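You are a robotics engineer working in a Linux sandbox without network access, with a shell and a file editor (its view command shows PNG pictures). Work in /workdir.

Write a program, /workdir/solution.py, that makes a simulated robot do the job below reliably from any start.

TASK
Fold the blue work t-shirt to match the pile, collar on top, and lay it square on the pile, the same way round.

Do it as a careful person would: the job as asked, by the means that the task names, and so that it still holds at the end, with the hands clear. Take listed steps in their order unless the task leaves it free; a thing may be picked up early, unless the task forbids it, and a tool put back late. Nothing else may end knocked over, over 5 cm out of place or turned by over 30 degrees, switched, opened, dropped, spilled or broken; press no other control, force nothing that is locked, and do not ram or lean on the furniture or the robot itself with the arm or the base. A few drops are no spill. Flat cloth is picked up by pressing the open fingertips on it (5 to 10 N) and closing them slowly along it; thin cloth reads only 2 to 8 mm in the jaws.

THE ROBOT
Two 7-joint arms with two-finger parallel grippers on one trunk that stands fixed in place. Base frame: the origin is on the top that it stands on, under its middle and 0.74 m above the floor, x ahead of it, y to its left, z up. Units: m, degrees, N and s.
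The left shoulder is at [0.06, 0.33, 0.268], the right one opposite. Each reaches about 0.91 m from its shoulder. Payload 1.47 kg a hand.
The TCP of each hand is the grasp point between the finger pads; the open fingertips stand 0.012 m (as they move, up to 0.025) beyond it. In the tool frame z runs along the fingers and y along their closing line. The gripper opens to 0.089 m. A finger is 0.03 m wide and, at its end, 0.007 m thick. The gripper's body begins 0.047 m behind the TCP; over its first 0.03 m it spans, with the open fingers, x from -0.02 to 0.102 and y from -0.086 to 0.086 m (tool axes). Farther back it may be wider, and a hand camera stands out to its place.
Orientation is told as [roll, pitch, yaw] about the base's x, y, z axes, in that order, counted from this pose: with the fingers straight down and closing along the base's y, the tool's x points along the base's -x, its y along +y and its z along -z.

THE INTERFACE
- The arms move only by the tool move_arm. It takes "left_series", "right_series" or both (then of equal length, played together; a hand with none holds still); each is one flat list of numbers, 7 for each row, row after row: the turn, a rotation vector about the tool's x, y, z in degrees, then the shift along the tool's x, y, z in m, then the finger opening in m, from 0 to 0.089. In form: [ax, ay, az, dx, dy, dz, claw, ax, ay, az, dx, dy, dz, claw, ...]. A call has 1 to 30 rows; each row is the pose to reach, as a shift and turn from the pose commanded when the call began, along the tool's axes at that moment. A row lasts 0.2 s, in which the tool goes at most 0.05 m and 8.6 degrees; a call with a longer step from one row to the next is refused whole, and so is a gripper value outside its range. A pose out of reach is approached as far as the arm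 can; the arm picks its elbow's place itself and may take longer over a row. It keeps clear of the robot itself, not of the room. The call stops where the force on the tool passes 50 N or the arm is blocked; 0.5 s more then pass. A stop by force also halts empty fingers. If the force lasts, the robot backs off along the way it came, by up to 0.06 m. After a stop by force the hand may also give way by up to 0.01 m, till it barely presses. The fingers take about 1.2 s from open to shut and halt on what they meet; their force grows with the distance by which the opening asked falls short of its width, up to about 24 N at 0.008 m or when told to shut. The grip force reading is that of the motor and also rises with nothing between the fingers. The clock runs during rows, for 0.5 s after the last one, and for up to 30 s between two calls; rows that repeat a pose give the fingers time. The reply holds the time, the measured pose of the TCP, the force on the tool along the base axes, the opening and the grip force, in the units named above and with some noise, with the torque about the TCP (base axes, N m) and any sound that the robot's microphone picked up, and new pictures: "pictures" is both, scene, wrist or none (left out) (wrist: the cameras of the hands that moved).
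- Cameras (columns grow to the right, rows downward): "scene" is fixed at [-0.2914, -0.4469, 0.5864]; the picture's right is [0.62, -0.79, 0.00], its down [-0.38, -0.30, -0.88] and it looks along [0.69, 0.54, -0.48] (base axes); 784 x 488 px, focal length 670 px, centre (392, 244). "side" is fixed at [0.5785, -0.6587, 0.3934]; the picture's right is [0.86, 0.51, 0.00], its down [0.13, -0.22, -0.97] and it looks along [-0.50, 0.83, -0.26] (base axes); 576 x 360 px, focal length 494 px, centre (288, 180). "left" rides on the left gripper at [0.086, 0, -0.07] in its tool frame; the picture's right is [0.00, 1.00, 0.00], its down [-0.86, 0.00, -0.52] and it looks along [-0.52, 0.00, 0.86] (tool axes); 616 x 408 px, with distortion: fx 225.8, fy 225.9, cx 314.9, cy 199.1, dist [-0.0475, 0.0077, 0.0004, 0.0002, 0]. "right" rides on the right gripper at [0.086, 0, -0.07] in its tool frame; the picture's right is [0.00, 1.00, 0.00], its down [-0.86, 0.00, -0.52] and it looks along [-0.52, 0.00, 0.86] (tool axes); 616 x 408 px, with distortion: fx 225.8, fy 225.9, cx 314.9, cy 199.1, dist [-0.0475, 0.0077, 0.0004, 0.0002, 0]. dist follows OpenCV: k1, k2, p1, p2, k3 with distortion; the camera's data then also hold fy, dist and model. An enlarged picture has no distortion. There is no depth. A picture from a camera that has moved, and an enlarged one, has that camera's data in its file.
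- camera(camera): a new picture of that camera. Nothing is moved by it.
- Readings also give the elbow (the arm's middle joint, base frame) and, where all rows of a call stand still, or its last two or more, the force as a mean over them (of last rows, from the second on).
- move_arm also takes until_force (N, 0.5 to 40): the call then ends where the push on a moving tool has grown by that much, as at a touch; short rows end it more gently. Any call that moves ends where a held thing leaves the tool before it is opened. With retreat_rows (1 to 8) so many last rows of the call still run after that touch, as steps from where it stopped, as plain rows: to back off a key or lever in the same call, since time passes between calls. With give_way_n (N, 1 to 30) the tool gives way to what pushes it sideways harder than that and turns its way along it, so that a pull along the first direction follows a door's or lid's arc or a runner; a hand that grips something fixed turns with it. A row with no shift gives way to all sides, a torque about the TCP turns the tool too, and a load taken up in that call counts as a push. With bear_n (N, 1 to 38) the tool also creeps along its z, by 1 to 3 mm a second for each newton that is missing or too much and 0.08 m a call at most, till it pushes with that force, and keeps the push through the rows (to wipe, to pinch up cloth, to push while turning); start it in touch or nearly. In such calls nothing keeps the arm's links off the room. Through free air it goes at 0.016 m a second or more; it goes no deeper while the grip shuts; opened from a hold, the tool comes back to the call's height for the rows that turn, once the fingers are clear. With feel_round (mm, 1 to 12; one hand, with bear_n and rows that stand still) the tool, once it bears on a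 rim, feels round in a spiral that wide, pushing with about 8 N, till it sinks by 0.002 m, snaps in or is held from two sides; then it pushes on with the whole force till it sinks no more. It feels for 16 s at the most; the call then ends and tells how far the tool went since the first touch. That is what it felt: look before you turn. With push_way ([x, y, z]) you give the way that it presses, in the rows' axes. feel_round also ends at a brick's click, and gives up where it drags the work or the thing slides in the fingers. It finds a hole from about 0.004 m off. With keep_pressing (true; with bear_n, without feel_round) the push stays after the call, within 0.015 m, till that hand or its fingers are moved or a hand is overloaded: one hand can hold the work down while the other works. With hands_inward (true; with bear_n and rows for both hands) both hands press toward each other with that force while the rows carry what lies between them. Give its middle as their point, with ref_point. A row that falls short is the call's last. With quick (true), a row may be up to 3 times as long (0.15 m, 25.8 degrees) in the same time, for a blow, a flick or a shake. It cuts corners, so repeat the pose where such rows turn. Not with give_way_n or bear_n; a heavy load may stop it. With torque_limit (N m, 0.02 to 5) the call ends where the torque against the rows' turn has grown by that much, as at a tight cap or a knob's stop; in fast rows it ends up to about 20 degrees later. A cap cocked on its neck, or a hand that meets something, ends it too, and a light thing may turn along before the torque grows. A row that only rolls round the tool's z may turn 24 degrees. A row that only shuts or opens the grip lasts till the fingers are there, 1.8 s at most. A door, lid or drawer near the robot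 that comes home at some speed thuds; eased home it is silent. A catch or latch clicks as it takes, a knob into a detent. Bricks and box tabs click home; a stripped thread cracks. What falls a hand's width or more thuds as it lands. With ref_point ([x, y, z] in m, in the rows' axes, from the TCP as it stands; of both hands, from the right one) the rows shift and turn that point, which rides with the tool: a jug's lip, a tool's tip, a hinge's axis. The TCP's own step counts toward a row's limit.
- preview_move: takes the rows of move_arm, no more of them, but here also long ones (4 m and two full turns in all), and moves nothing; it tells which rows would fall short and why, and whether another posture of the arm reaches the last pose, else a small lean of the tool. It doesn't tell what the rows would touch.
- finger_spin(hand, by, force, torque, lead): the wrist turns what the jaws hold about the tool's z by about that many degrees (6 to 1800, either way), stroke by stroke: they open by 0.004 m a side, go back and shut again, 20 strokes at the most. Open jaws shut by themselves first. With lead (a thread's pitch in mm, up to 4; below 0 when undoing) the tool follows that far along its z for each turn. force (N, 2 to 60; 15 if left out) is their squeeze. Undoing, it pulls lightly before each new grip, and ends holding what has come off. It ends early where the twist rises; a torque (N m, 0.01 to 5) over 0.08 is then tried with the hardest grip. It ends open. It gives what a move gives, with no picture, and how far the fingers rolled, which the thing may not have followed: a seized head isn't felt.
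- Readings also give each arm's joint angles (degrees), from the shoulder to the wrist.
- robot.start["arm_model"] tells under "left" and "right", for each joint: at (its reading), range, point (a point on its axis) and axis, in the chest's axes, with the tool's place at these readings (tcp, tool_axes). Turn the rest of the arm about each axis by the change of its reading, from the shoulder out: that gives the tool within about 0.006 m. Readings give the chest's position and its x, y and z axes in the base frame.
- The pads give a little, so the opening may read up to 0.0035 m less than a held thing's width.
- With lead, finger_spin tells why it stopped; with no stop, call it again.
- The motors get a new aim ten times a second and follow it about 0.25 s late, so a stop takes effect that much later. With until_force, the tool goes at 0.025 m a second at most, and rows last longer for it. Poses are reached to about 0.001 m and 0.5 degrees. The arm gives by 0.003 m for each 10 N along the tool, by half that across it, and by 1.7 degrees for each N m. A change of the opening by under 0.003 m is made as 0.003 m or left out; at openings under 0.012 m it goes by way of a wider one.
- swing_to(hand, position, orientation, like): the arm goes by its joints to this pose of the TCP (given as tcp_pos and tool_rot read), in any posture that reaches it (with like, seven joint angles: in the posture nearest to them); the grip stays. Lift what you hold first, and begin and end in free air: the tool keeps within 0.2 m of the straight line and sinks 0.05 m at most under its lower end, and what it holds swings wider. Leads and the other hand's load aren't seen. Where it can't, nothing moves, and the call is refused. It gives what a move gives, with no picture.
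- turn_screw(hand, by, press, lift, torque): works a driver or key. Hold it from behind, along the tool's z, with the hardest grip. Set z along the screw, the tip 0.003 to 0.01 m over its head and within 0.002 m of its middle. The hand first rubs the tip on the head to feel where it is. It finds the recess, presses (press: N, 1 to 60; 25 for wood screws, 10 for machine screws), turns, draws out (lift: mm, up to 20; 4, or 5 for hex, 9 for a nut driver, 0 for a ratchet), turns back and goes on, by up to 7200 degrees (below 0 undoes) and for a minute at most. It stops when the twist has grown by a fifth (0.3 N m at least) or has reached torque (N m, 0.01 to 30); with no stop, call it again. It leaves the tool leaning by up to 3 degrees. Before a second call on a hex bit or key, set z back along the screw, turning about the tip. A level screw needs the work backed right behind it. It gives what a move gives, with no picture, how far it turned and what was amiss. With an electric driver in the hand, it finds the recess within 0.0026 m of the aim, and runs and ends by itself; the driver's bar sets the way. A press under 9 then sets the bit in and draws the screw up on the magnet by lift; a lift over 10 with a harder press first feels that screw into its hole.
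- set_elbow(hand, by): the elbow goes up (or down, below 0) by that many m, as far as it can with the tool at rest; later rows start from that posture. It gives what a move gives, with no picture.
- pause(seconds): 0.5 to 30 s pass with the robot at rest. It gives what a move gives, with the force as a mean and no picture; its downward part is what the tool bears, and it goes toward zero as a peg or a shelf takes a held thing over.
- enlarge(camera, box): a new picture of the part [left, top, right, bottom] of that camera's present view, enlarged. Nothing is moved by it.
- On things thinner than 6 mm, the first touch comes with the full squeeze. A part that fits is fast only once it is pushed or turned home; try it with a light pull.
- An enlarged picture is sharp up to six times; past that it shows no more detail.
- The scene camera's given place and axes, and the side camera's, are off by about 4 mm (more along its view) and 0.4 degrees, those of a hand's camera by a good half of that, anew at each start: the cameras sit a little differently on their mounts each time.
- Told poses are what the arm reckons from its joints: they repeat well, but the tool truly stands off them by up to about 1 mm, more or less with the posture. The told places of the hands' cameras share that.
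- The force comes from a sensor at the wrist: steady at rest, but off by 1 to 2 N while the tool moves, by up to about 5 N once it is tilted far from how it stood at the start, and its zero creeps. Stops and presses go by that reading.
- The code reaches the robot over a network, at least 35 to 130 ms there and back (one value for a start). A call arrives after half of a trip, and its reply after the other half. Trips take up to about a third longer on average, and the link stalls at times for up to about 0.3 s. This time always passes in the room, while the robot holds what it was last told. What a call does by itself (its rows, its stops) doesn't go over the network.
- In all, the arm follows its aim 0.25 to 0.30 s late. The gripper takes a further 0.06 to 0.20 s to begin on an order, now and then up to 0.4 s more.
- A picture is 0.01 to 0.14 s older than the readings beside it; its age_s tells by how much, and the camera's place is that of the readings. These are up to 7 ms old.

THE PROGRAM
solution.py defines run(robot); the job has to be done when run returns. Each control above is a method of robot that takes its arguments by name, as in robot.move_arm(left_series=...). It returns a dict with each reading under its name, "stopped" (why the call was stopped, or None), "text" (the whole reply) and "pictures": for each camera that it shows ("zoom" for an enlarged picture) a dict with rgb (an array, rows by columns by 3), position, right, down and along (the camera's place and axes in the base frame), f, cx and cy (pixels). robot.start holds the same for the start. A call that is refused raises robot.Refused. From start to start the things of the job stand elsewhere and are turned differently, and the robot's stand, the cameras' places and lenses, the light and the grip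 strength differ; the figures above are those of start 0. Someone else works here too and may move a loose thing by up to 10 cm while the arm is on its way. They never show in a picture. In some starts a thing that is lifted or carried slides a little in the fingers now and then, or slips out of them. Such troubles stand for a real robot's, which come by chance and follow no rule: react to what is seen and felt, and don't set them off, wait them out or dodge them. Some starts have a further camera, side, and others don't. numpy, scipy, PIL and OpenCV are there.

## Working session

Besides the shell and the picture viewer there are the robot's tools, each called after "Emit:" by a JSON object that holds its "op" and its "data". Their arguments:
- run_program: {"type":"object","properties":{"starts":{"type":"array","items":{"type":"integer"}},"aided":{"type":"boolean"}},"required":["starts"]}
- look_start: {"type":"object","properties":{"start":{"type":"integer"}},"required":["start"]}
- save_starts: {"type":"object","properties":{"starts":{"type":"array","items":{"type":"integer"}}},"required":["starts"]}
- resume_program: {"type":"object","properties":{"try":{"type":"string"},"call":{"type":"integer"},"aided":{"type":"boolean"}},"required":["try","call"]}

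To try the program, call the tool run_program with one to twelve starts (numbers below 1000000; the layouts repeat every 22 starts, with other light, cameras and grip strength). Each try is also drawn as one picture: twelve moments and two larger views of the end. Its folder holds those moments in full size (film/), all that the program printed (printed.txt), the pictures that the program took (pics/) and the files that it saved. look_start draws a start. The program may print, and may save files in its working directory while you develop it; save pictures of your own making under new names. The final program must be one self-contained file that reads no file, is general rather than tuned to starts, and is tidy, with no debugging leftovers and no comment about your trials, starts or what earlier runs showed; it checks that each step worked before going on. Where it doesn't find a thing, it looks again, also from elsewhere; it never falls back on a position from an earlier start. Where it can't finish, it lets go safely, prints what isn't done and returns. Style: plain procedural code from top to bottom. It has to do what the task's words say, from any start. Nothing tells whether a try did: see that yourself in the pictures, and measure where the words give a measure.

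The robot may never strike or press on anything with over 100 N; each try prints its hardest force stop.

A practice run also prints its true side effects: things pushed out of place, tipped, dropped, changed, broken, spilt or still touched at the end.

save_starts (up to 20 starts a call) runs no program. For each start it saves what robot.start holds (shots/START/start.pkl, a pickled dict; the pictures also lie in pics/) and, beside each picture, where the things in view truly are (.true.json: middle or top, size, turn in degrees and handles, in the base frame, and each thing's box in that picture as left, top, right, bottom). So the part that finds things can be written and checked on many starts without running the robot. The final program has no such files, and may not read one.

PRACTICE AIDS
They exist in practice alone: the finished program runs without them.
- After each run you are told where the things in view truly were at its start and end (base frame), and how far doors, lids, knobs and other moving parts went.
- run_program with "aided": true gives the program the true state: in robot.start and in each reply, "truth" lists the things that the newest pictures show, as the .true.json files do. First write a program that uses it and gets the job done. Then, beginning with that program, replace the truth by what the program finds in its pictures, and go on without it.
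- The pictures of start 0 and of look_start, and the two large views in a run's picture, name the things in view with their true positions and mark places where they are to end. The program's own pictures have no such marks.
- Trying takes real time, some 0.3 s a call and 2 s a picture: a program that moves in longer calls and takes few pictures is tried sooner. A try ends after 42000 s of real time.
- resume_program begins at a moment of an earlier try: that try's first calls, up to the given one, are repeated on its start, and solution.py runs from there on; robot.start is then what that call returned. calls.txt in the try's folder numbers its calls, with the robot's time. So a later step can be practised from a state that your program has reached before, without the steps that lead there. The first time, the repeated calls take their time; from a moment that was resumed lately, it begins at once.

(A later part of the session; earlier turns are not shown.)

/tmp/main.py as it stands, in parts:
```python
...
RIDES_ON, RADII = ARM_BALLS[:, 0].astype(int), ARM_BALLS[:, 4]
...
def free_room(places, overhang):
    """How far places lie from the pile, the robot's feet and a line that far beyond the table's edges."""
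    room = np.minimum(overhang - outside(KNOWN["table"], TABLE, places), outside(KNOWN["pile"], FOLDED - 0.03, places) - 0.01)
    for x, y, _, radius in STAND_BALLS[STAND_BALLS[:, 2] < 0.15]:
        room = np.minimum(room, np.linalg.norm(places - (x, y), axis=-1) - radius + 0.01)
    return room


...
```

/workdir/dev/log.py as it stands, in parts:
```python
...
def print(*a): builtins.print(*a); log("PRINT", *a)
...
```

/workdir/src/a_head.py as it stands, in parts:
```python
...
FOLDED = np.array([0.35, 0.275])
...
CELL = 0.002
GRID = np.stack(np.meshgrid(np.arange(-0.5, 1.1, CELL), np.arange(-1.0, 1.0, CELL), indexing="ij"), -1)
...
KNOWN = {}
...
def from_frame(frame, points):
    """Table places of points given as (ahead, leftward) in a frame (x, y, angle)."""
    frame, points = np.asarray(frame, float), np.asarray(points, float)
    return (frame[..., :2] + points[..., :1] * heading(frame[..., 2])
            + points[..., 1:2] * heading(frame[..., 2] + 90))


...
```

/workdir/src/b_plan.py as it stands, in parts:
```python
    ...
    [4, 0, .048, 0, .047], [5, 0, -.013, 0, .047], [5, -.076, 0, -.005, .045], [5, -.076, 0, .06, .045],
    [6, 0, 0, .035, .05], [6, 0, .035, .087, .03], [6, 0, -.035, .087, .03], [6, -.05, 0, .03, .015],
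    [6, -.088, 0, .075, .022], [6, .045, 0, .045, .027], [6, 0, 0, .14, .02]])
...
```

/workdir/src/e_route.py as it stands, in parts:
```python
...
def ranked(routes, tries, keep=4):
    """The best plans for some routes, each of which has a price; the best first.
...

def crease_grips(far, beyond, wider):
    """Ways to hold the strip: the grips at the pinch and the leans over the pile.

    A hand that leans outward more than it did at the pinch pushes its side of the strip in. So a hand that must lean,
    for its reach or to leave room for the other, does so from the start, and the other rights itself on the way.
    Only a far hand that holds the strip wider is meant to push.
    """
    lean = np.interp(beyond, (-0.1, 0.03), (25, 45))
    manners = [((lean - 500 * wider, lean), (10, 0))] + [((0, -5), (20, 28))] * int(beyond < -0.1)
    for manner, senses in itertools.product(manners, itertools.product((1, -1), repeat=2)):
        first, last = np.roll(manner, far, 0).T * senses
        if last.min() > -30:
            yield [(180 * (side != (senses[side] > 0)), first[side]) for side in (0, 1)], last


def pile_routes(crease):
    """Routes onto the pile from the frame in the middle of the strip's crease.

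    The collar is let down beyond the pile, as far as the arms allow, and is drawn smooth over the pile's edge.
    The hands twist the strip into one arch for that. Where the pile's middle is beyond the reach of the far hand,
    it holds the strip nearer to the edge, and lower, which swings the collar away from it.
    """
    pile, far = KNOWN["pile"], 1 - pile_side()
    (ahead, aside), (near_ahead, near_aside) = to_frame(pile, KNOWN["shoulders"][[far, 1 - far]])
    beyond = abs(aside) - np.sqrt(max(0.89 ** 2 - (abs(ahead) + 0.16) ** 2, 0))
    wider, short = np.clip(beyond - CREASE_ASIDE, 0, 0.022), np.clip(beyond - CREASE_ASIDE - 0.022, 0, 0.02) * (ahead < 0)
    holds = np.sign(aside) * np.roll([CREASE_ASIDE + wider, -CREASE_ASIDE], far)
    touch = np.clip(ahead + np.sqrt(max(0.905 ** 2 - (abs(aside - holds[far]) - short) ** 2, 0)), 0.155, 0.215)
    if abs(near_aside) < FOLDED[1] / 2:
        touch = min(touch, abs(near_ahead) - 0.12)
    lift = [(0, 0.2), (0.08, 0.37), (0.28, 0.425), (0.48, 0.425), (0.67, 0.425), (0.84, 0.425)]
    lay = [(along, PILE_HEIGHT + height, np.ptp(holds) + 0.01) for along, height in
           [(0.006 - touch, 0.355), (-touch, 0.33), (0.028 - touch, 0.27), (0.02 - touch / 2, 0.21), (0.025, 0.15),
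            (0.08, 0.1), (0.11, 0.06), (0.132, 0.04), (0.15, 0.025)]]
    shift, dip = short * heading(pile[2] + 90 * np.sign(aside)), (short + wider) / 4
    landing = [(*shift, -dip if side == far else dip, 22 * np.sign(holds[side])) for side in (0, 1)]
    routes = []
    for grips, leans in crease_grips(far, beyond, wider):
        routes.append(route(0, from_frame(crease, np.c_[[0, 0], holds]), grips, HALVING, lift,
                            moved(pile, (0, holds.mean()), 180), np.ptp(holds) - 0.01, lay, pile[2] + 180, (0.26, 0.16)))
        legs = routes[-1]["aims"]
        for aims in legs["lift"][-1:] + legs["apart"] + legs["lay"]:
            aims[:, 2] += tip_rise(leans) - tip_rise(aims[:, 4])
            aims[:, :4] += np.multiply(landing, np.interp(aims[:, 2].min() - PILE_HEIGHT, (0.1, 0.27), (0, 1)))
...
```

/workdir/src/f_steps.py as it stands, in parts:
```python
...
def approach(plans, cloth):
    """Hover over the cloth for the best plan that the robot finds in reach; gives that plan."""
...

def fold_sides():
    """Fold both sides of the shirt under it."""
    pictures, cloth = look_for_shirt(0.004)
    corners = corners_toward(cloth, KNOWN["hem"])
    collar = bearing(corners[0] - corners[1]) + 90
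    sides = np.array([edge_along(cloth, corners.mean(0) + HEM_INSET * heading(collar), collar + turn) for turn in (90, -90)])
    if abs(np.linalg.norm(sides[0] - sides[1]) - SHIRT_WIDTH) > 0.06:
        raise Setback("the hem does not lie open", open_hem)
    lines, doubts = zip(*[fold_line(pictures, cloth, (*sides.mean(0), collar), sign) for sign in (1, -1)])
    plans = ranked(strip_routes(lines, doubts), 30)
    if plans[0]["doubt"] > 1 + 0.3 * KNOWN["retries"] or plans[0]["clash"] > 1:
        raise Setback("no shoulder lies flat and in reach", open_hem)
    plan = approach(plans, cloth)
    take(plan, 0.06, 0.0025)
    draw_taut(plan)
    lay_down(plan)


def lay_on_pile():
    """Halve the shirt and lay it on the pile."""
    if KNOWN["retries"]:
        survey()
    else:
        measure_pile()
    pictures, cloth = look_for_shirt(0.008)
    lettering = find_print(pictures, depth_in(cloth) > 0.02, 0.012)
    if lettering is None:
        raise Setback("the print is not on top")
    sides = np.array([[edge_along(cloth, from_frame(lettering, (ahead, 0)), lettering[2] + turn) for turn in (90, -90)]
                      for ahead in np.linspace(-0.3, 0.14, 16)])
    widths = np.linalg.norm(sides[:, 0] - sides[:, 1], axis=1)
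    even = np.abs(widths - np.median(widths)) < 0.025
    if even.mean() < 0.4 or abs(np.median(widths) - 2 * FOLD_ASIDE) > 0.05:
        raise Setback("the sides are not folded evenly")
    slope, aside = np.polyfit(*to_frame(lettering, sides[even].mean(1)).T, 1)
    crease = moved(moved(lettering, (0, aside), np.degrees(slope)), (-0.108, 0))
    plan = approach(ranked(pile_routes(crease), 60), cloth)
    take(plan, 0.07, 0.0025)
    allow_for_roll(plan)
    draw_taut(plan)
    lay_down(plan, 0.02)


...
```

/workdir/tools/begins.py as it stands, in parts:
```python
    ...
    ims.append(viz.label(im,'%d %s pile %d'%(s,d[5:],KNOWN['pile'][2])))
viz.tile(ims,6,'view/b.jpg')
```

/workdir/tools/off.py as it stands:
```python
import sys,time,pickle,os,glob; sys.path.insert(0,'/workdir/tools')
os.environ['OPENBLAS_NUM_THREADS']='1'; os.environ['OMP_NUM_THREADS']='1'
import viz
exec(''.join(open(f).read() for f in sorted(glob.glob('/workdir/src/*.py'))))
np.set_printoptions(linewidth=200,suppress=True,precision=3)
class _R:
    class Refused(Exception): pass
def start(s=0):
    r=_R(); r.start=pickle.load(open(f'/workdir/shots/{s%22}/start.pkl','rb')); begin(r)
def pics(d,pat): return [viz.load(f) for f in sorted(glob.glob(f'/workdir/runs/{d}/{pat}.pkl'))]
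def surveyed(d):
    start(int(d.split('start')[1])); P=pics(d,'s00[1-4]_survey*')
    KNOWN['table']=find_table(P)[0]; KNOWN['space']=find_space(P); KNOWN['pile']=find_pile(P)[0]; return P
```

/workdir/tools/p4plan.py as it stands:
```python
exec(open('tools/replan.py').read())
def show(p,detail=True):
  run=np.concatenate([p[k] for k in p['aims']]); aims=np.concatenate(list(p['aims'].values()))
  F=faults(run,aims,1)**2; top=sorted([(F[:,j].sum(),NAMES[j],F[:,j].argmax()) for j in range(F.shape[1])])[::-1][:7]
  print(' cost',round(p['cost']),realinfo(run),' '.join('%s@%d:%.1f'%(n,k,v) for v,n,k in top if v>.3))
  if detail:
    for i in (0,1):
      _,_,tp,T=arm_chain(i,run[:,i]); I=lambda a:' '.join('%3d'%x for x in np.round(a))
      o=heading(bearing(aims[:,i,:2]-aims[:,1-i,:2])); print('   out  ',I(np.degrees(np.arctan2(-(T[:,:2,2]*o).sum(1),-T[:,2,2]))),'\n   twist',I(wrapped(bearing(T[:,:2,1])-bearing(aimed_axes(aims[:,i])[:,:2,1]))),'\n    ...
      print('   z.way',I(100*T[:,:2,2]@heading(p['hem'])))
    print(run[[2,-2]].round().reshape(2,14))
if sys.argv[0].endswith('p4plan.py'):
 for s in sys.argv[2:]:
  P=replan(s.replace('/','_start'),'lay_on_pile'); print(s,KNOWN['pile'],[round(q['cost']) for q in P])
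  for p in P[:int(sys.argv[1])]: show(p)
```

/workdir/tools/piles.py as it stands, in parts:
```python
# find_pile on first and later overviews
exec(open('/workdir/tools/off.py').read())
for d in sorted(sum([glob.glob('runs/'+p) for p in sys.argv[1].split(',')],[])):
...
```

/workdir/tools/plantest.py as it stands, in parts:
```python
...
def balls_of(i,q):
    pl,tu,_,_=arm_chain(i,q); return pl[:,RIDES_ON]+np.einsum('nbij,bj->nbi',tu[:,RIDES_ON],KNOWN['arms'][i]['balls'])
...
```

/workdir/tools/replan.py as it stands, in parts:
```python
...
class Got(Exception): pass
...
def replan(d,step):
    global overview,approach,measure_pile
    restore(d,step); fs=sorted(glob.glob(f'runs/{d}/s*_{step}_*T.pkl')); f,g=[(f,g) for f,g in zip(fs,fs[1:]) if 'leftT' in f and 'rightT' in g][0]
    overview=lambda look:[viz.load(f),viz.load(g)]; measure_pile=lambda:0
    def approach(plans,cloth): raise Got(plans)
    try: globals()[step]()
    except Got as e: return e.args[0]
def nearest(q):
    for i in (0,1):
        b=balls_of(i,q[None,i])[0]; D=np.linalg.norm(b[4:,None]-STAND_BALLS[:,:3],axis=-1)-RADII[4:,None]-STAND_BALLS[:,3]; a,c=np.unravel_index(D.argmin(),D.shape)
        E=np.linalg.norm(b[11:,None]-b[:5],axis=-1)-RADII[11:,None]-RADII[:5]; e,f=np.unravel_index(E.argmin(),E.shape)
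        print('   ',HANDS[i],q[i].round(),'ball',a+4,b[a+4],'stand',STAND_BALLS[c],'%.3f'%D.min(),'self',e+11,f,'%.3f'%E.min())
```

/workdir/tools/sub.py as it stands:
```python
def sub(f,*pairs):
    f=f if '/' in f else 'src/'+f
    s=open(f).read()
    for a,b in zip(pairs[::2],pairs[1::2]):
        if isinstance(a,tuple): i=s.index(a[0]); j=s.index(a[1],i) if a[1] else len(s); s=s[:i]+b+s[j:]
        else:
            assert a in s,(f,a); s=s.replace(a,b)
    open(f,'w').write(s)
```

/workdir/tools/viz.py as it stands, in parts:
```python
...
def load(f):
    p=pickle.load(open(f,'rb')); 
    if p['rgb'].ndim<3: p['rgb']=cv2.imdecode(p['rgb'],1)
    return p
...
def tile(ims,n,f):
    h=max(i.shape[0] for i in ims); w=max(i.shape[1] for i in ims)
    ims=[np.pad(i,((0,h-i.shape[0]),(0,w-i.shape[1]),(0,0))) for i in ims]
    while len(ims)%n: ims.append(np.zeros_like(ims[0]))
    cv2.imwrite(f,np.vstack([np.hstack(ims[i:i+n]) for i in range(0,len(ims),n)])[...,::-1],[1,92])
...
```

View /workdir/view/a.jpg

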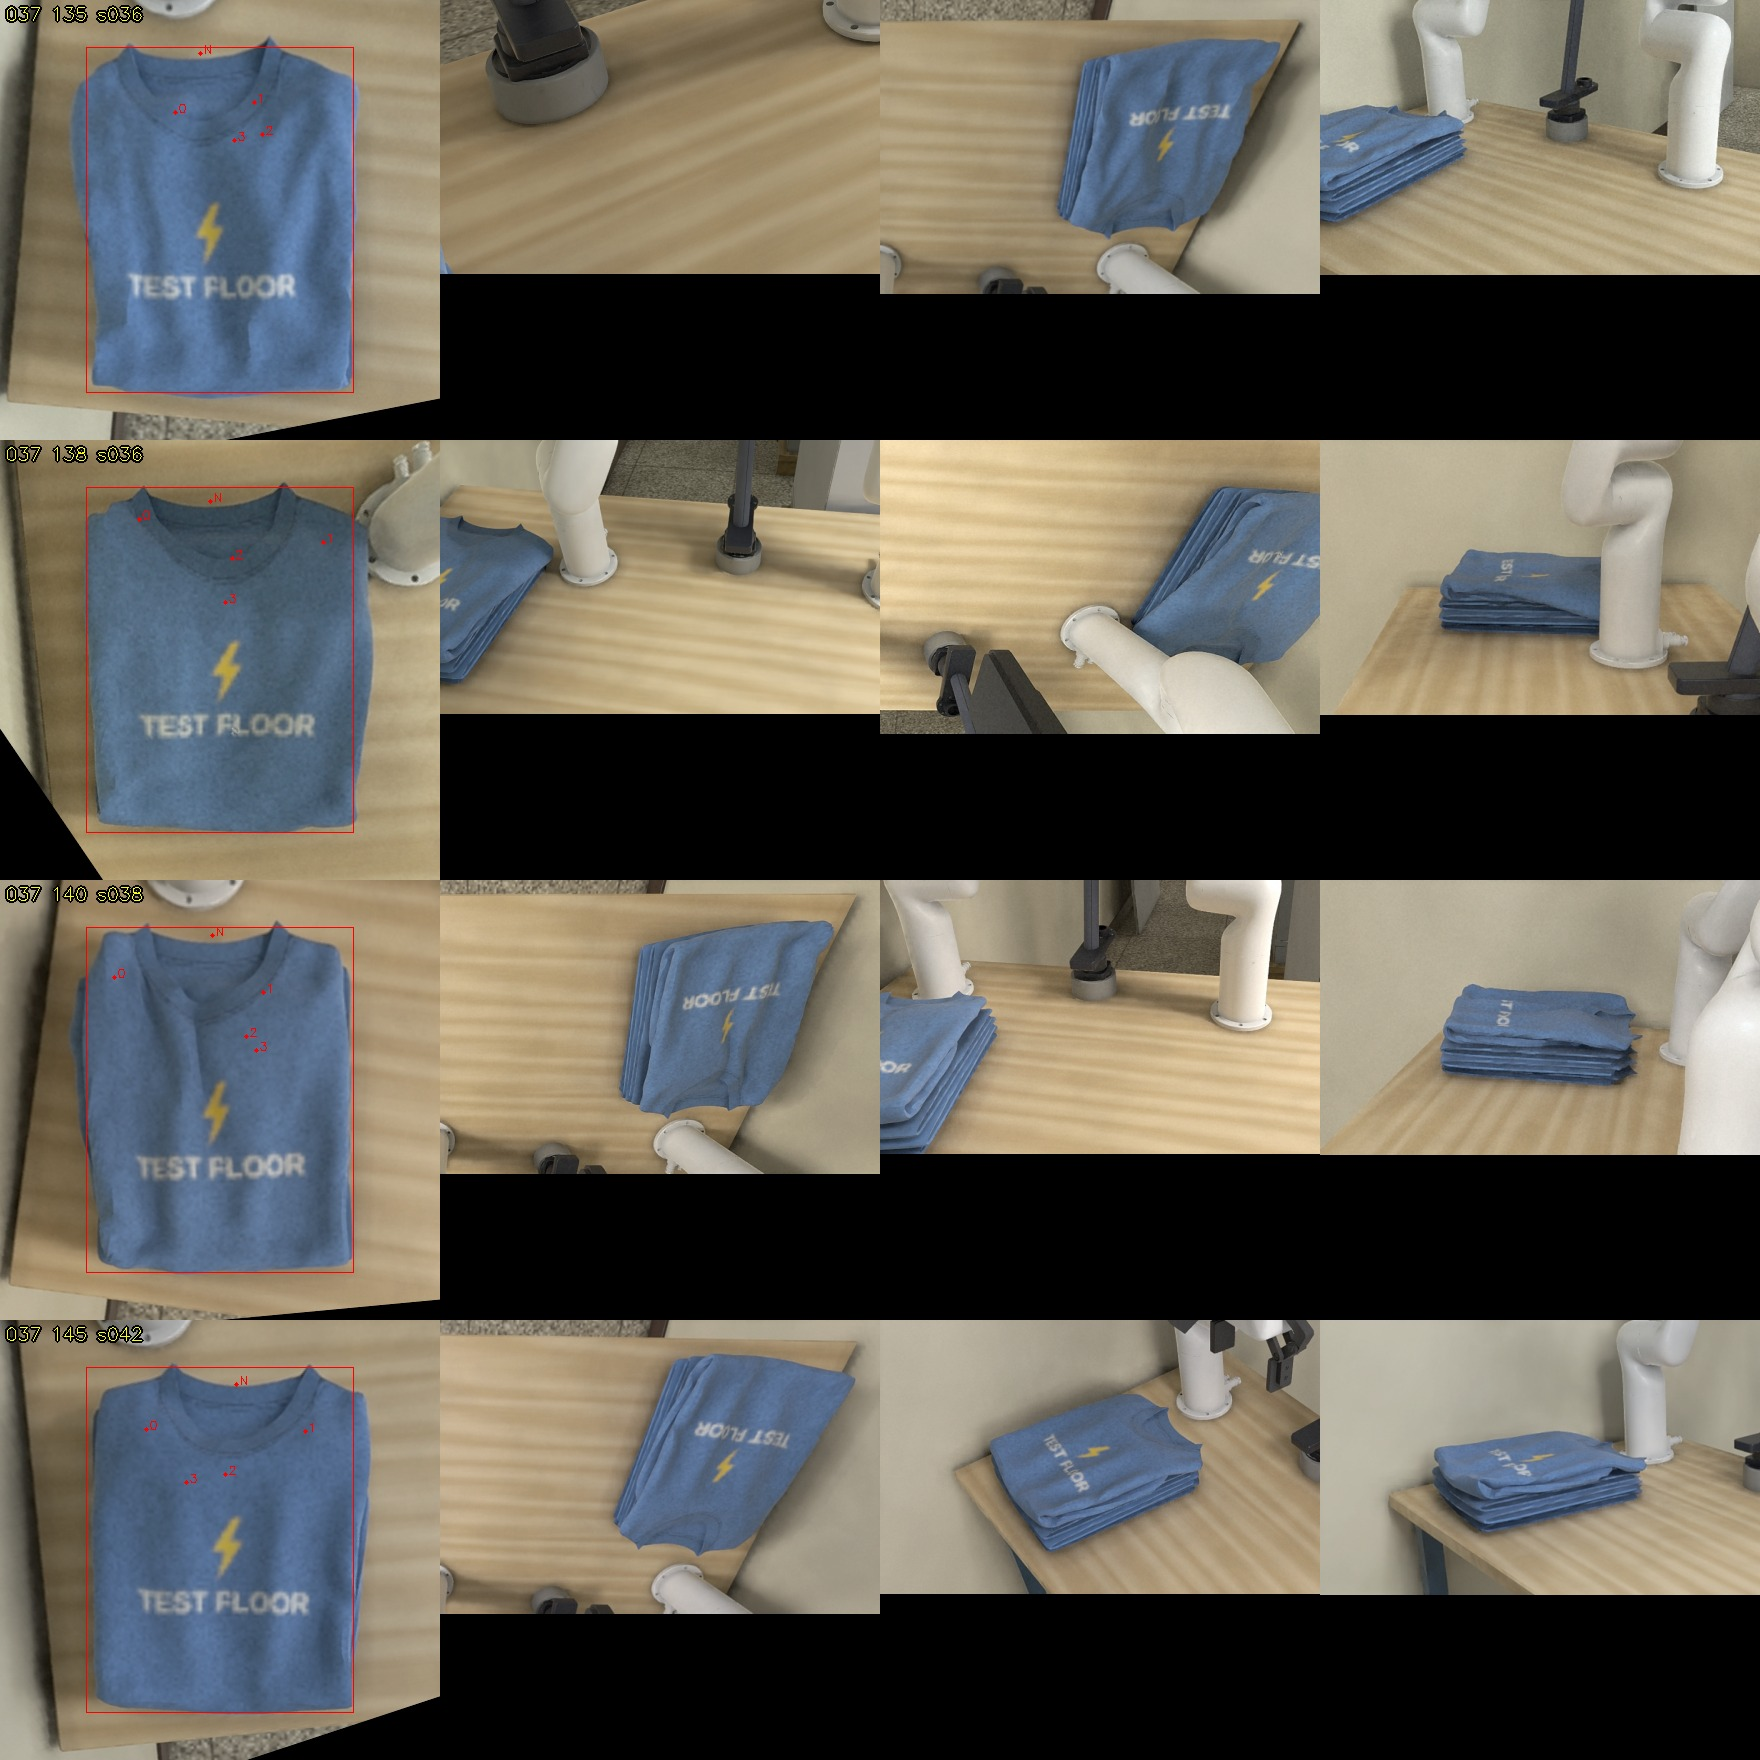

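```bash
cd /workdir
cat > tools/places3.py <<'E'
# strip places of a run with their costs, drawn on the room map
exec(open('tools/replan.py').read())
_pf=places_for; _oc=onward_cost; ims=[]
def places_for(*a):
    r=_pf(*a); PL.extend(r); return r
def onward_cost(c):
    r=_oc(c); OC.append(r); return r
exec(sys.argv[1])
for s in sys.argv[2:]:
    PL=[]; OC=[]; P=replan(s.replace('/','_start'),'fold_sides'); print(s,KNOWN['table'],KNOWN['pile'],[round(p['cost']) for p in P],P[0]['frame'])
    im=np.uint8(np.dstack([np.clip(free_room(GRID,0)*4000+60,0,160)]*3)[::-1,::-1]).copy(); px=lambda q:np.int32((GRID[-1,-1]-q)/CELL)[...,::-1]
    for k,((pr,f),oc) in enumerate(zip(PL,OC)):
        print('  ',k,f,'price %.0f onward %.0f'%(pr,oc)); col=[(255,0,0),(0,255,0),(0,0,255),(255,255,0),(0,255,255),(255,0,255)][k%6]
        cv2.polylines(im,[px(from_frame(f,[(.32,.13),(.33,0),(.32,-.13),(-.34,-.13),(-.34,.13)]))],True,col,1); cv2.putText(im,str(k),px(from_frame(f,(.28,0))),0,.7,col,2)
    ims.append(im[100:,100:-100])
viz.tile(ims,2,'view/b.jpg')
E
(python3 tools/places3.py pass 037/147 029/82 > /tmp/a.txt 2>&1 & python3 tools/p4plan.py 1 037/142 > /tmp/c.txt 2>&1; wait); cat /tmp/a.txt /tmp/c.txt; for r in 029_start103 029_start82 027_start59 025_start38 036_start125 037_start147; do echo $r; grep -A30 '== fold_sides' runs/$r/log.txt | grep -E 'plans' | cut -c1-200;  grep -A30 '== lay_on' runs/$r/log.txt | grep -E 'plans|pinched' | cut -c1-200; done
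```

```text
037/147 [  0.229  -0.17  135.   ] [   0.558   -0.352 -130.871] [81, 81, 81, 84] [ 0.244 -0.232 -5.   ]
   0 [ 0.262 -0.202 80.   ] price 40 onward 136
   1 [  0.244  -0.232 -95.   ] price 34 onward 13
   2 [  0.232  -0.022 -70.   ] price 39 onward 74
Traceback (most recent call last):
  File "/workdir/tools/places3.py", line 10, in <module>
    PL=[]; OC=[]; P=replan(s.replace('/','_start'),'fold_sides'); print(s,KNOWN['table'],KNOWN['pile'],[round(p['cost']) for p in P],P[0]['frame'])
                    ~~~~~~^^^^^^^^^^^^^^^^^^^^^^^^^^^^^^^^^^^^^^
  File "<string>", line 10, in replan
  File "<string>", line 6, in restore
AttributeError: 'NoneType' object has no attribute 'group'
037/142 [   0.143   -0.57  -179.57 ] [72, 75, 77, 89]
 cost 72 dq 7 hard 0.0 0.022 0.159 body 0.030 arms 0.009 Rlevel@12:7.2 Redge5@11:6.4 Rlean@12:5.9 Rtip@12:3.2 Rtwist@12:2.5 Rlim6@11:1.8 Rlean@9:1.5
   out    18  45  46  44  38  37  59  56  60  59  55  52  44  38  42  43  44  44  44  47 
   twist  -9   0   0   1   1   0   9  -1  -8  -2  -2  -2  -1  -3  -3  -1   0   0   0   0 
   roll   -5   0   0  -6 -14 -15 -26  -4   7   1   2   2   0   1   0   1   0   0  -1  -1 
   err    12   0   0   6   6   3   6   1   2   1   1   2   1   1   1   0   0   0   0   2
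   z.way -30 -70 -72 -69 -58 -46 -35 -40 -39 -36 -35 -35 -28 -20 -12  -2   1   1   1   0
   out   -10  11  10   6   4  13   8   1  15  18  16  16  15   9   7   4   4   3   3  -1 
   twist -18   0   0   0   2   1  -3   1   4   0   0   0   9   9   0   0   0   0   0   0 
   roll  -17   0   0  -5 -13 -10   0 -15 -28 -14 -13 -22 -36 -23  -3  -1  -1  -1  -1   6 
   err     8   0   0   6  10   5   3   1   5   3   4   7   7   1   0   0   0   0   0   1
   z.way -15  20  17  11   5  13  10 -21 -40 -36 -33 -46 -70 -46  -7  -2  -1  -1  -1  11
[[  34.   76.   15.   35.   15.  106. -139.  -18.  -16.   75.  165.   29.   16.   31.]
 [  72.   69.    2.   47.   24.   23.  -36.   50. -106.  -70.  134.  -84.  116.  -88.]]
029_start103
[63 157]  plans 24 21.6s [63, 68, 68, 68] price 44 85.0 [ 0.38   0.107  0.329 -0.481]
[92 239]  plans 2 40.5s [7, 9, 9, 12] price 0 49.330416543493925 [ 0.604 -0.192  0.702 -0.277]
[92 239]  plans 2 40.5s [7, 9, 9, 12] price 0 49.330416543493925 [ 0.604 -0.192  0.702 -0.277]
[100 285]  pinched [ 0.198 -0.145  0.014] [ 0.303 -0.153  0.005] [8.4 6.8]
029_start82
027_start59
[63 164]  plans 24 25.1s [51, 53, 56, 61] price 38 85.0 [ 0.377  0.107  0.326 -0.481]
[92 250]  plans 2 41.5s [7, 9, 10, 12] price 0 49.507754994948584 [ 0.607 -0.193  0.698 -0.271]
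[92 250]  plans 2 41.5s [7, 9, 10, 12] price 0 49.507754994948584 [ 0.607 -0.193  0.698 -0.271]
[100 296]  pinched [ 0.204 -0.143  0.013] [ 0.294 -0.146  0.006] [6.8 5.2]
025_start38
[63 157]  plans 24 21.0s [51, 74, 74] price 36 -55.0 [ 0.063  0.209  0.402 -0.274]
[92 243]  plans 2 40.9s [19, 23, 27, 88] price 0 34.14000393546448 [ 0.604 -0.235  0.699 -0.376]
[92 243]  plans 2 40.9s [19, 23, 27, 88] price 0 34.14000393546448 [ 0.604 -0.235  0.699 -0.376]
[100 291]  pinched [0.383 0.047 0.012] [ 0.26  -0.032  0.006] [7.5 7.3]
036_start125
[63 154]  plans 24 26.8s [64, 66, 67, 68] price 44 85.0 [ 0.381  0.101  0.33  -0.487]
[118 296]  plans 9 65.2s [141, 142, 157, 158] price 44 40.0 [ 0.037  0.081  0.359 -0.302]
[133 348]  plans 9 58.3s [142, 143, 144, 146] price 44 40.0 [ 0.037  0.081  0.359 -0.302]
[94 237]  plans 4 11.5s [31, 32, 36, 37] price 17 45.0 [ 0.237  0.253  0.537 -0.047]
[102 268]  pinched [0.159 0.127 0.005] [0.371 0.125 0.005] [3.2 6.7]
037_start147
[61 155]  plans 24 22.6s [81, 82, 84, 85] price 56 85.0 [ 0.375  0.053  0.324 -0.535]
[90 240]  plans 2 37.9s [27, 35, 37, 48] price 0 49.43013534194583 [ 0.603 -0.193  0.707 -0.282]
[90 240]  plans 2 37.9s [27, 35, 37, 48] price 0 49.43013534194583 [ 0.603 -0.193  0.707 -0.282]
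```

View /workdir/view/b.jpg

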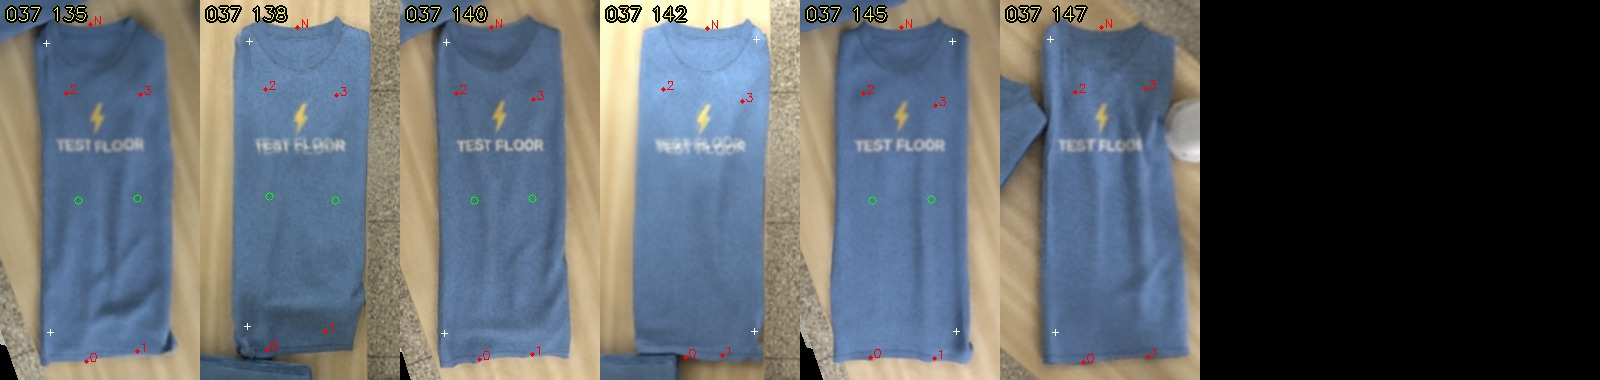

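```bash
cd /workdir && cat > /tmp/n.py <<'E'
exec(open('tools/replan.py').read())
P=replan(sys.argv[1],'lay_on_pile'); pickle.dump(P,open('/tmp/P_%s.pk'%sys.argv[1],'wb'))
for p in P:
    print(round(p['cost']),round(p['clash'],1))
    for k in map(int,sys.argv[2:]):
        q=p['run'][k]; nearest(q); B=[balls_of(i,q[None,i])[0] for i in (0,1)]
        D=np.linalg.norm(B[0][:,None]-B[1],axis=-1)-RADII[:,None]-RADII
        print('     row',k,'arms',[(int(a),int(b),round(float(D[a,b]),3)) for a,b in zip(*np.unravel_index(np.argsort(D.ravel())[:5],D.shape))])
E
(python3 /tmp/n.py 037_start147 2 > /tmp/a.txt 2>&1 & python3 /tmp/n.py 037_start142 9 11 > /tmp/c.txt 2>&1; wait); cut -c1-200 /tmp/a.txt /tmp/c.txt; grep -h '!! preview.*short' runs/02[4-9]*/log.txt runs/03[0-6]*/log.txt | grep -o '(row [0-9]*: [^;]*; short by [0-9.]* m' | sort | uniq -c | sort -rn | head -30
```

```text
36 0.0
    left [103.  33. -13. 113. -51.  45. 127.] ball 18 [ 0.129 -0.233  0.083] stand [ 0.06  -0.33   0.1    0.062] 0.028 self 11 4 0.281
    right [-57.  -7.  80. 154.  21.  44.   9.] ball 4 [ 0.047 -0.31   0.457] stand [ 0.06  -0.33   0.17   0.062] 0.176 self 11 2 0.066
     row 2 arms [(12, 1, 0.026), (15, 1, 0.043), (12, 2, 0.047), (14, 1, 0.048), (20, 21, 0.057)]
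51 0.6
    left [116.  33. -33. 116. -20.  33. 100.] ball 8 [0.008 0.029 0.47 ] stand [-0.092  0.     0.46   0.027] 0.023 self 11 4 0.263
    right [ 71.  -7. -50. 159.  -0.  37.  26.] ball 13 [ 0.288 -0.232  0.291] stand [ 0.06  -0.33   0.17   0.062] 0.167 self 13 0 0.133
     row 2 arms [(20, 21, 0.02), (14, 1, 0.025), (14, 0, 0.039), (20, 16, 0.043), (15, 0, 0.049)]
61 0.0
    left [107.  33. -19. 114. -47.  42. 124.] ball 18 [ 0.13  -0.233  0.084] stand [ 0.06  -0.33   0.1    0.062] 0.028 self 11 4 0.279
    right [-55.  -3.  77. 154.  15.  44.  13.] ball 4 [ 0.054 -0.321  0.458] stand [ 0.06  -0.33   0.17   0.062] 0.176 self 11 2 0.073
     row 2 arms [(12, 1, 0.027), (15, 1, 0.038), (14, 1, 0.043), (12, 2, 0.053), (20, 21, 0.057)]
65 0.0
    left [ 96.  35.  -2. 111. -64.  54. 137.] ball 18 [ 0.122 -0.232  0.075] stand [ 0.06  -0.33   0.1    0.062] 0.027 self 11 4 0.287
    right [ -53.    6.   72.  151.    3.   47. -159.] ball 20 [ 0.256 -0.208  0.135] stand [ 0.06  -0.33   0.1    0.062] 0.149 self 11 2 0.094
     row 2 arms [(12, 1, 0.024), (20, 20, 0.039), (15, 1, 0.063), (12, 0, 0.066), (19, 1, 0.071)]
72 0.0
    left [ 93.  47.   7.  45.  23.  31. -31.] ball 5 [0.014 0.088 0.436] stand [-0.08   0.     0.41   0.027] 0.050 self 11 4 0.311
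    right [  37.  -73.  -35.   87.  -57.  171. -137.] ball 4 [-0.086 -0.438  0.325] stand [ 0.06  -0.33   0.17   0.062] 0.127 self 22 4 0.164
     row 9 arms [(22, 5, 0.022), (18, 5, 0.023), (22, 6, 0.047), (20, 20, 0.049), (18, 4, 0.061)]
    left [ 94.  49.   4.  40.  20.  40. -26.] ball 5 [0.01  0.082 0.427] stand [-0.08   0.     0.41   0.027] 0.041 self 11 4 0.312
    right [  38.  -77.  -35.   95.  -64.  172. -136.] ball 4 [-0.087 -0.443  0.311] stand [ 0.06  -0.33   0.17   0.062] 0.121 self 22 4 0.163
     row 11 arms [(22, 5, 0.021), (18, 5, 0.033), (22, 4, 0.05), (20, 20, 0.051), (22, 6, 0.055)]
75 0.2
    left [ 84.  54.  27.  35.  19.  39. -29.] ball 5 [0.042 0.071 0.415] stand [-0.08   0.     0.41   0.027] 0.060 self 11 4 0.312
    right [  29.  -67.  -42.   88.  -57.  165. -151.] ball 4 [-0.092 -0.415  0.344] stand [ 0.06  -0.33   0.17   0.062] 0.134 self 22 4 0.175
     row 9 arms [(18, 5, 0.019), (22, 5, 0.03), (22, 6, 0.038), (20, 20, 0.053), (21, 3, 0.054)]
    left [ 82.  56.  30.  35.  21.  45. -31.] ball 5 [0.05  0.069 0.412] stand [-0.068  0.     0.36   0.027] 0.064 self 11 4 0.311
    right [  27.  -67.  -47.  100.  -65.  164. -149.] ball 4 [-0.095 -0.41   0.344] stand [ 0.06  -0.33   0.17   0.062] 0.134 self 20 4 0.176
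     row 11 arms [(18, 5, 0.018), (22, 5, 0.028), (22, 6, 0.035), (21, 3, 0.037), (18, 4, 0.038)]
77 3.4
    left [ 95.  44.   5.  54.  37.  21. -45.] ball 8 [0.028 0.002 0.513] stand [-0.092  0.     0.46   0.027] 0.049 self 11 4 0.304
    right [  43.  -79.  -22.   81.  -53.  172. -124.] ball 4 [-0.077 -0.457  0.304] stand [ 0.06  -0.33   0.17   0.062] 0.118 self 22 4 0.161
     row 9 arms [(22, 5, 0.035), (18, 5, 0.049), (20, 20, 0.058), (22, 6, 0.058), (21, 3, 0.062)]
    left [ 98.  42.  -1.  55.  32.  26. -37.] ball 8 [0.016 0.006 0.517] stand [-0.104  0.     0.51   0.027] 0.038 self 11 4 0.305
    right [  47.  -90.   -8.   91.  -60.  172. -130.] ball 4 [-0.068 -0.47   0.269] stand [ 0.06  -0.33   0.17   0.062] 0.102 self 22 4 0.161
     row 11 arms [(22, 5, 0.062), (20, 20, 0.064), (21, 2, 0.065), (21, 3, 0.075), (12, 1, 0.077)]
89 2.5
    left [ 99.  46.  -6.  47.  39.  30. -39.] ball 8 [0.014 0.002 0.509] stand [-0.092  0.     0.46   0.027] 0.035 self 11 4 0.307
    right [  37.  -73.  -34.   86.  -57.  171. -136.] ball 4 [-0.085 -0.438  0.325] stand [ 0.06  -0.33   0.17   0.062] 0.126 self 22 4 0.164
     row 9 arms [(22, 5, 0.022), (18, 5, 0.023), (22, 6, 0.047), (20, 20, 0.051), (18, 4, 0.059)]
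    left [100.  49.  -9.  40.  34.  42. -30.] ball 8 [ 0.012 -0.001  0.501] stand [-0.092  0.     0.46   0.027] 0.030 self 11 4 0.309
    right [  37.  -77.  -36.   95.  -64.  172. -135.] ball 4 [-0.087 -0.442  0.312] stand [ 0.06  -0.33   0.17   0.062] 0.121 self 22 4 0.163
     row 11 arms [(22, 5, 0.02), (18, 5, 0.032), (22, 4, 0.049), (20, 20, 0.051), (22, 6, 0.054)]
      3 (row 2: the arm would meet the robot's body; short by 0.024 m
      3 (row 2: the arm would meet the robot's body; short by 0.023 m
      2 (row 2: the arm would meet the robot's body; short by 0.025 m
      2 (row 2: the arm would meet the robot's body; short by 0.022 m
      1 (row 9: the arm would meet the robot's body; short by 0.072 m
      1 (row 12: the arm would meet the other arm; short by 0.022 m
```

```bash
cd /workdir && python3 - <<'E'
import sys; sys.path.insert(0,'tools')
from sub import sub
sub('b_plan.py','[6, 0, .035, .087, .03], [6, 0, -.035, .087, .03]','[6, 0, .052, .09, .03], [6, 0, -.052, .09, .03]')
sub('e_route.py','def crease_grips(far, beyond, wider):','def crease_grips(far, beyond, push):',
'    Only a far hand that holds the strip wider is meant to push.\n','    The push is the lean that the far hand is to gain all the same.\n',
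'lean - 500 * wider','lean - push','def pile_routes(crease):','def pile_routes(crease, ease=0.0):',
'''which swings the collar away from it.
    """
    pile, far''','''which swings the collar away from it.
    With more ease, up to 1, less is asked of the arms.
    """
    pile, far''',
'0.155, 0.215)','0.155, 0.215 - 0.05 * ease)',
'''    if abs(near_aside) < FOLDED[1] / 2:
        touch = min(touch, abs(near_ahead) - 0.12)
''','''    if near_ahead > 0:
        touch = min(touch, max(near_ahead + (0.095 if abs(near_aside) > FOLDED[1] / 2 else -0.12), 0.155))
''','22 * np.sign(holds[side])','22 * (1 - ease) * np.sign(holds[side])','crease_grips(far, beyond, wider):','crease_grips(far, beyond, max(500 * wider, 25 * ease)):')
sub('f_steps.py','approach(ranked(pile_routes(crease), 60), cloth)','approach((plan for ease in (0, 0.5, 1) for plan in ranked(pile_routes(crease, ease), 60)), cloth)')
sub('tools/replan.py','raise Got(plans)','raise Got(list(itertools.islice(plans,4)))')
E
(python3 tools/p4brief.py pass 037/142 036/120 037/147 > /tmp/a.txt 2>&1 &  python3 tools/p4brief.py pass 036/110 037/138 025/38 032/115 036/117 032/134 036/129 > /tmp/c.txt 2>&1; wait); cat /tmp/a.txt /tmp/c.txt
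```

```text
037/142 [38, 72, 81, 103] cost 38 dq 11 hard 0.0 0.024 0.163 body 0.023 arms 0.014 Rlevel@12:5.7 Rlean@12:5.0 Rlean@9:2.1
    far  want  45 pinch  46 | out  49  43  39  40  45 | twist  -1   0  -1   0   0 | roll   1   6   3   1  -1 | err   1
    near want  10 pinch  10 | out  18  18  14  10   3 | twist   1   5   1   1   0 | roll -18 -29 -24 -13   0 | err   2
036/120 [32, 38, 46, 69] cost 32 dq 4 hard 0.2 0.035 0.163 body 0.042 arms 0.003 Rlevel@16:1.1
    far  want  45 pinch  46 | out  55  47  39  42  44 | twist  -1   0  -3  -2   0 | roll   0   0   1   2  -1 | err   1
    near want  10 pinch  10 | out   7   8   8   7  -1 | twist   4   5  -1  -1   0 | roll  -4  -6  -3  -3  -8 | err   0
037/147 [27, 33, 55, 66] cost 27 dq 1 hard 0.0 0.056 0.279 body 0.022 arms 0.015 Rlean@1:5.4 Rreg@18:2.7
    far  want  40 pinch  43 | out  52  47  42  43  44 | twist   0   0   0   0   0 | roll   1   0   0   0   0 | err   0
    near want  10 pinch  13 | out  15  18  12   6   2 | twist   0   0   0   1   0 | roll  -2  -4  -2   0   1 | err   0
036/110 [25, 29, 40, 44] cost 25 dq 2 hard 0.0 0.037 0.160 body 0.044 arms 0.013 Llean@9:2.0 Rreg@18:1.0
    far  want  34 pinch  37 | out  61  50  44  45  51 | twist  -1  -1  -1   0   2 | roll  -1  -1   0   0  -3 | err   0
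    near want  10 pinch   9 | out   7   6   4   1  -1 | twist   3   5  -2  -1   0 | roll  -5 -10  -3  -2  -5 | err   0
037/138 [22, 28, 29, 139] cost 22 dq 3 hard 0.0 0.034 0.167 body 0.056 arms 0.014 
    far  want  34 pinch  38 | out  49  45  44  45  52 | twist   0   0   0   0   2 | roll  -1   0   0  -1  -3 | err   0
    near want  10 pinch   9 | out   7   8   6   3  -1 | twist   4   5  -3  -2   0 | roll  -5  -8  -4  -3  -6 | err   0
025/38 [22, 26, 36, 37] cost 22 dq 5 hard 0.0 0.089 0.126 body 0.027 arms 0.012 Rlevel@11:1.8 Llean@2:1.4 Rlean@11:1.2
    far  want  38 pinch  44 | out  47  43  42  44  45 | twist   0   0   0   0   0 | roll   0   0   0   0  -1 | err   0
    near want  10 pinch  12 | out   2   2  -1   0   1 | twist  -8  -5   0   1   0 | roll -13  -9  -1   1   0 | err   0
032/115 [21, 22, 26, 29] cost 21 dq 5 hard 0.0 0.071 0.228 body 0.109 arms 0.019 Llean@9:4.1 Llean@10:1.6 Ltwist@8:1.3
    far  want  34 pinch  35 | out  73  58  49  44  43 | twist  -5  -1   0   0   0 | roll   4   2   1   0   0 | err   0
    near want -10 pinch  11 | out  -1   1   2   2   0 | twist   0  -1   0   0   0 | roll   7   2   0   0   0 | err   0
036/117 [44, 50, 51, 53] cost 44 dq 2 hard 0.0 0.036 0.322 body 0.022 arms 0.017 Rlevel@18:6.5 Rlean@18:4.0 Rlean@9:3.9 Llevel@18:3.5
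    near want  10 pinch  12 | out  -4  -1   6  15  17 | twist   0   0   0   0  -2 | roll  -2   0   4  10  17 | err   1
    far  want  34 pinch  35 | out  72  57  45  38  38 | twist   0   1   0   1  18 | roll   0   0   0  -2 -31 | err   2
032/134 [62, 67, 71, 72] cost 62 dq 4 hard 0.0 0.036 0.291 body 0.020 arms 0.017 Rlevel@18:12.2 Rtwist@18:7.1 Rlean@18:7.0 Rtwist@18:4.8
    near want  10 pinch  11 | out  -4  -1   7  16  16 | twist   0   0   0   1  -2 | roll  -2   0   4   8  14 | err   2
    far  want  44 pinch  46 | out  73  59  47  40  53 | twist   2   2   1   2  24 | roll  -1  -1  -1  -5 -42 | err   4
036/129 [41, 44, 57, 58] cost 41 dq 15 hard 0.0 0.140 0.144 body 0.051 arms 0.014 Rtwist@9:4.8 Llean@9:3.8 Rlean@10:2.9 Rlevel@11:2.9
    far  want  43 pinch  45 | out  72  58  47  43  42 | twist  -2   0   0   0   0 | roll   1   0   0   0   0 | err   1
    near want  10 pinch  10 | out -18 -20 -11  -5  -5 | twist -16 -11  -1   0   0 | roll -17 -14  -7   0   1 | err   1
```

```bash
cd /workdir && python3 - <<'E'
import sys; sys.path.insert(0,'tools')
from sub import sub
sub('e_route.py','max(500 * wider, 25 * ease)','max(500 * wider * (ahead > 0), 25 * ease)')
exec(open('/workdir/tools/off.py').read())
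p=viz.load(sorted(glob.glob('runs/037_start138/s*check_pile*'))[0])
for t in p['truth']: print({k:v for k,v in t.items() if k!='box'})
p=viz.load(sorted(glob.glob('runs/037_start138/s*survey*'))[-1])
for t in p['truth']: print({k:v for k,v in t.items() if k!='box'})
E
```

```text
{'name': 'blue work t-shirt', 'centre': [0.203, -0.571, 0.073], 'corners': [[0.375, -0.461, 0.079], [0.063, -0.401, 0.052], [0.028, -0.702, 0.072], [0.344, -0.72, 0.091]], 'top_z': 0.101, 'own_corners': [[0.039, -0.644, 0.066], [0.082, -0.455, 0.062], [0.089, -0.552, 0.067], [0.134, -0.564, 0.084]], 'lies_open': 0.3, 'neck': [0.027, -0.568, 0.061]}
{'name': 'blue work t-shirt', 'centre': [0.207, -0.007, 0.019], 'corners': [[0.244, 0.282, 0.002], [0.171, 0.316, 0.011], [0.151, -0.27, 0.006], [0.223, -0.323, 0.008]], 'top_z': 0.071, 'own_corners': [[0.198, -0.244, 0.002], [0.221, 0.219, 0.001], [0.162, 0.295, 0.017], [0.202, -0.311, 0.015]], 'lies_open': 0.3, 'neck': [0.122, 0.013, 0.03]}
```

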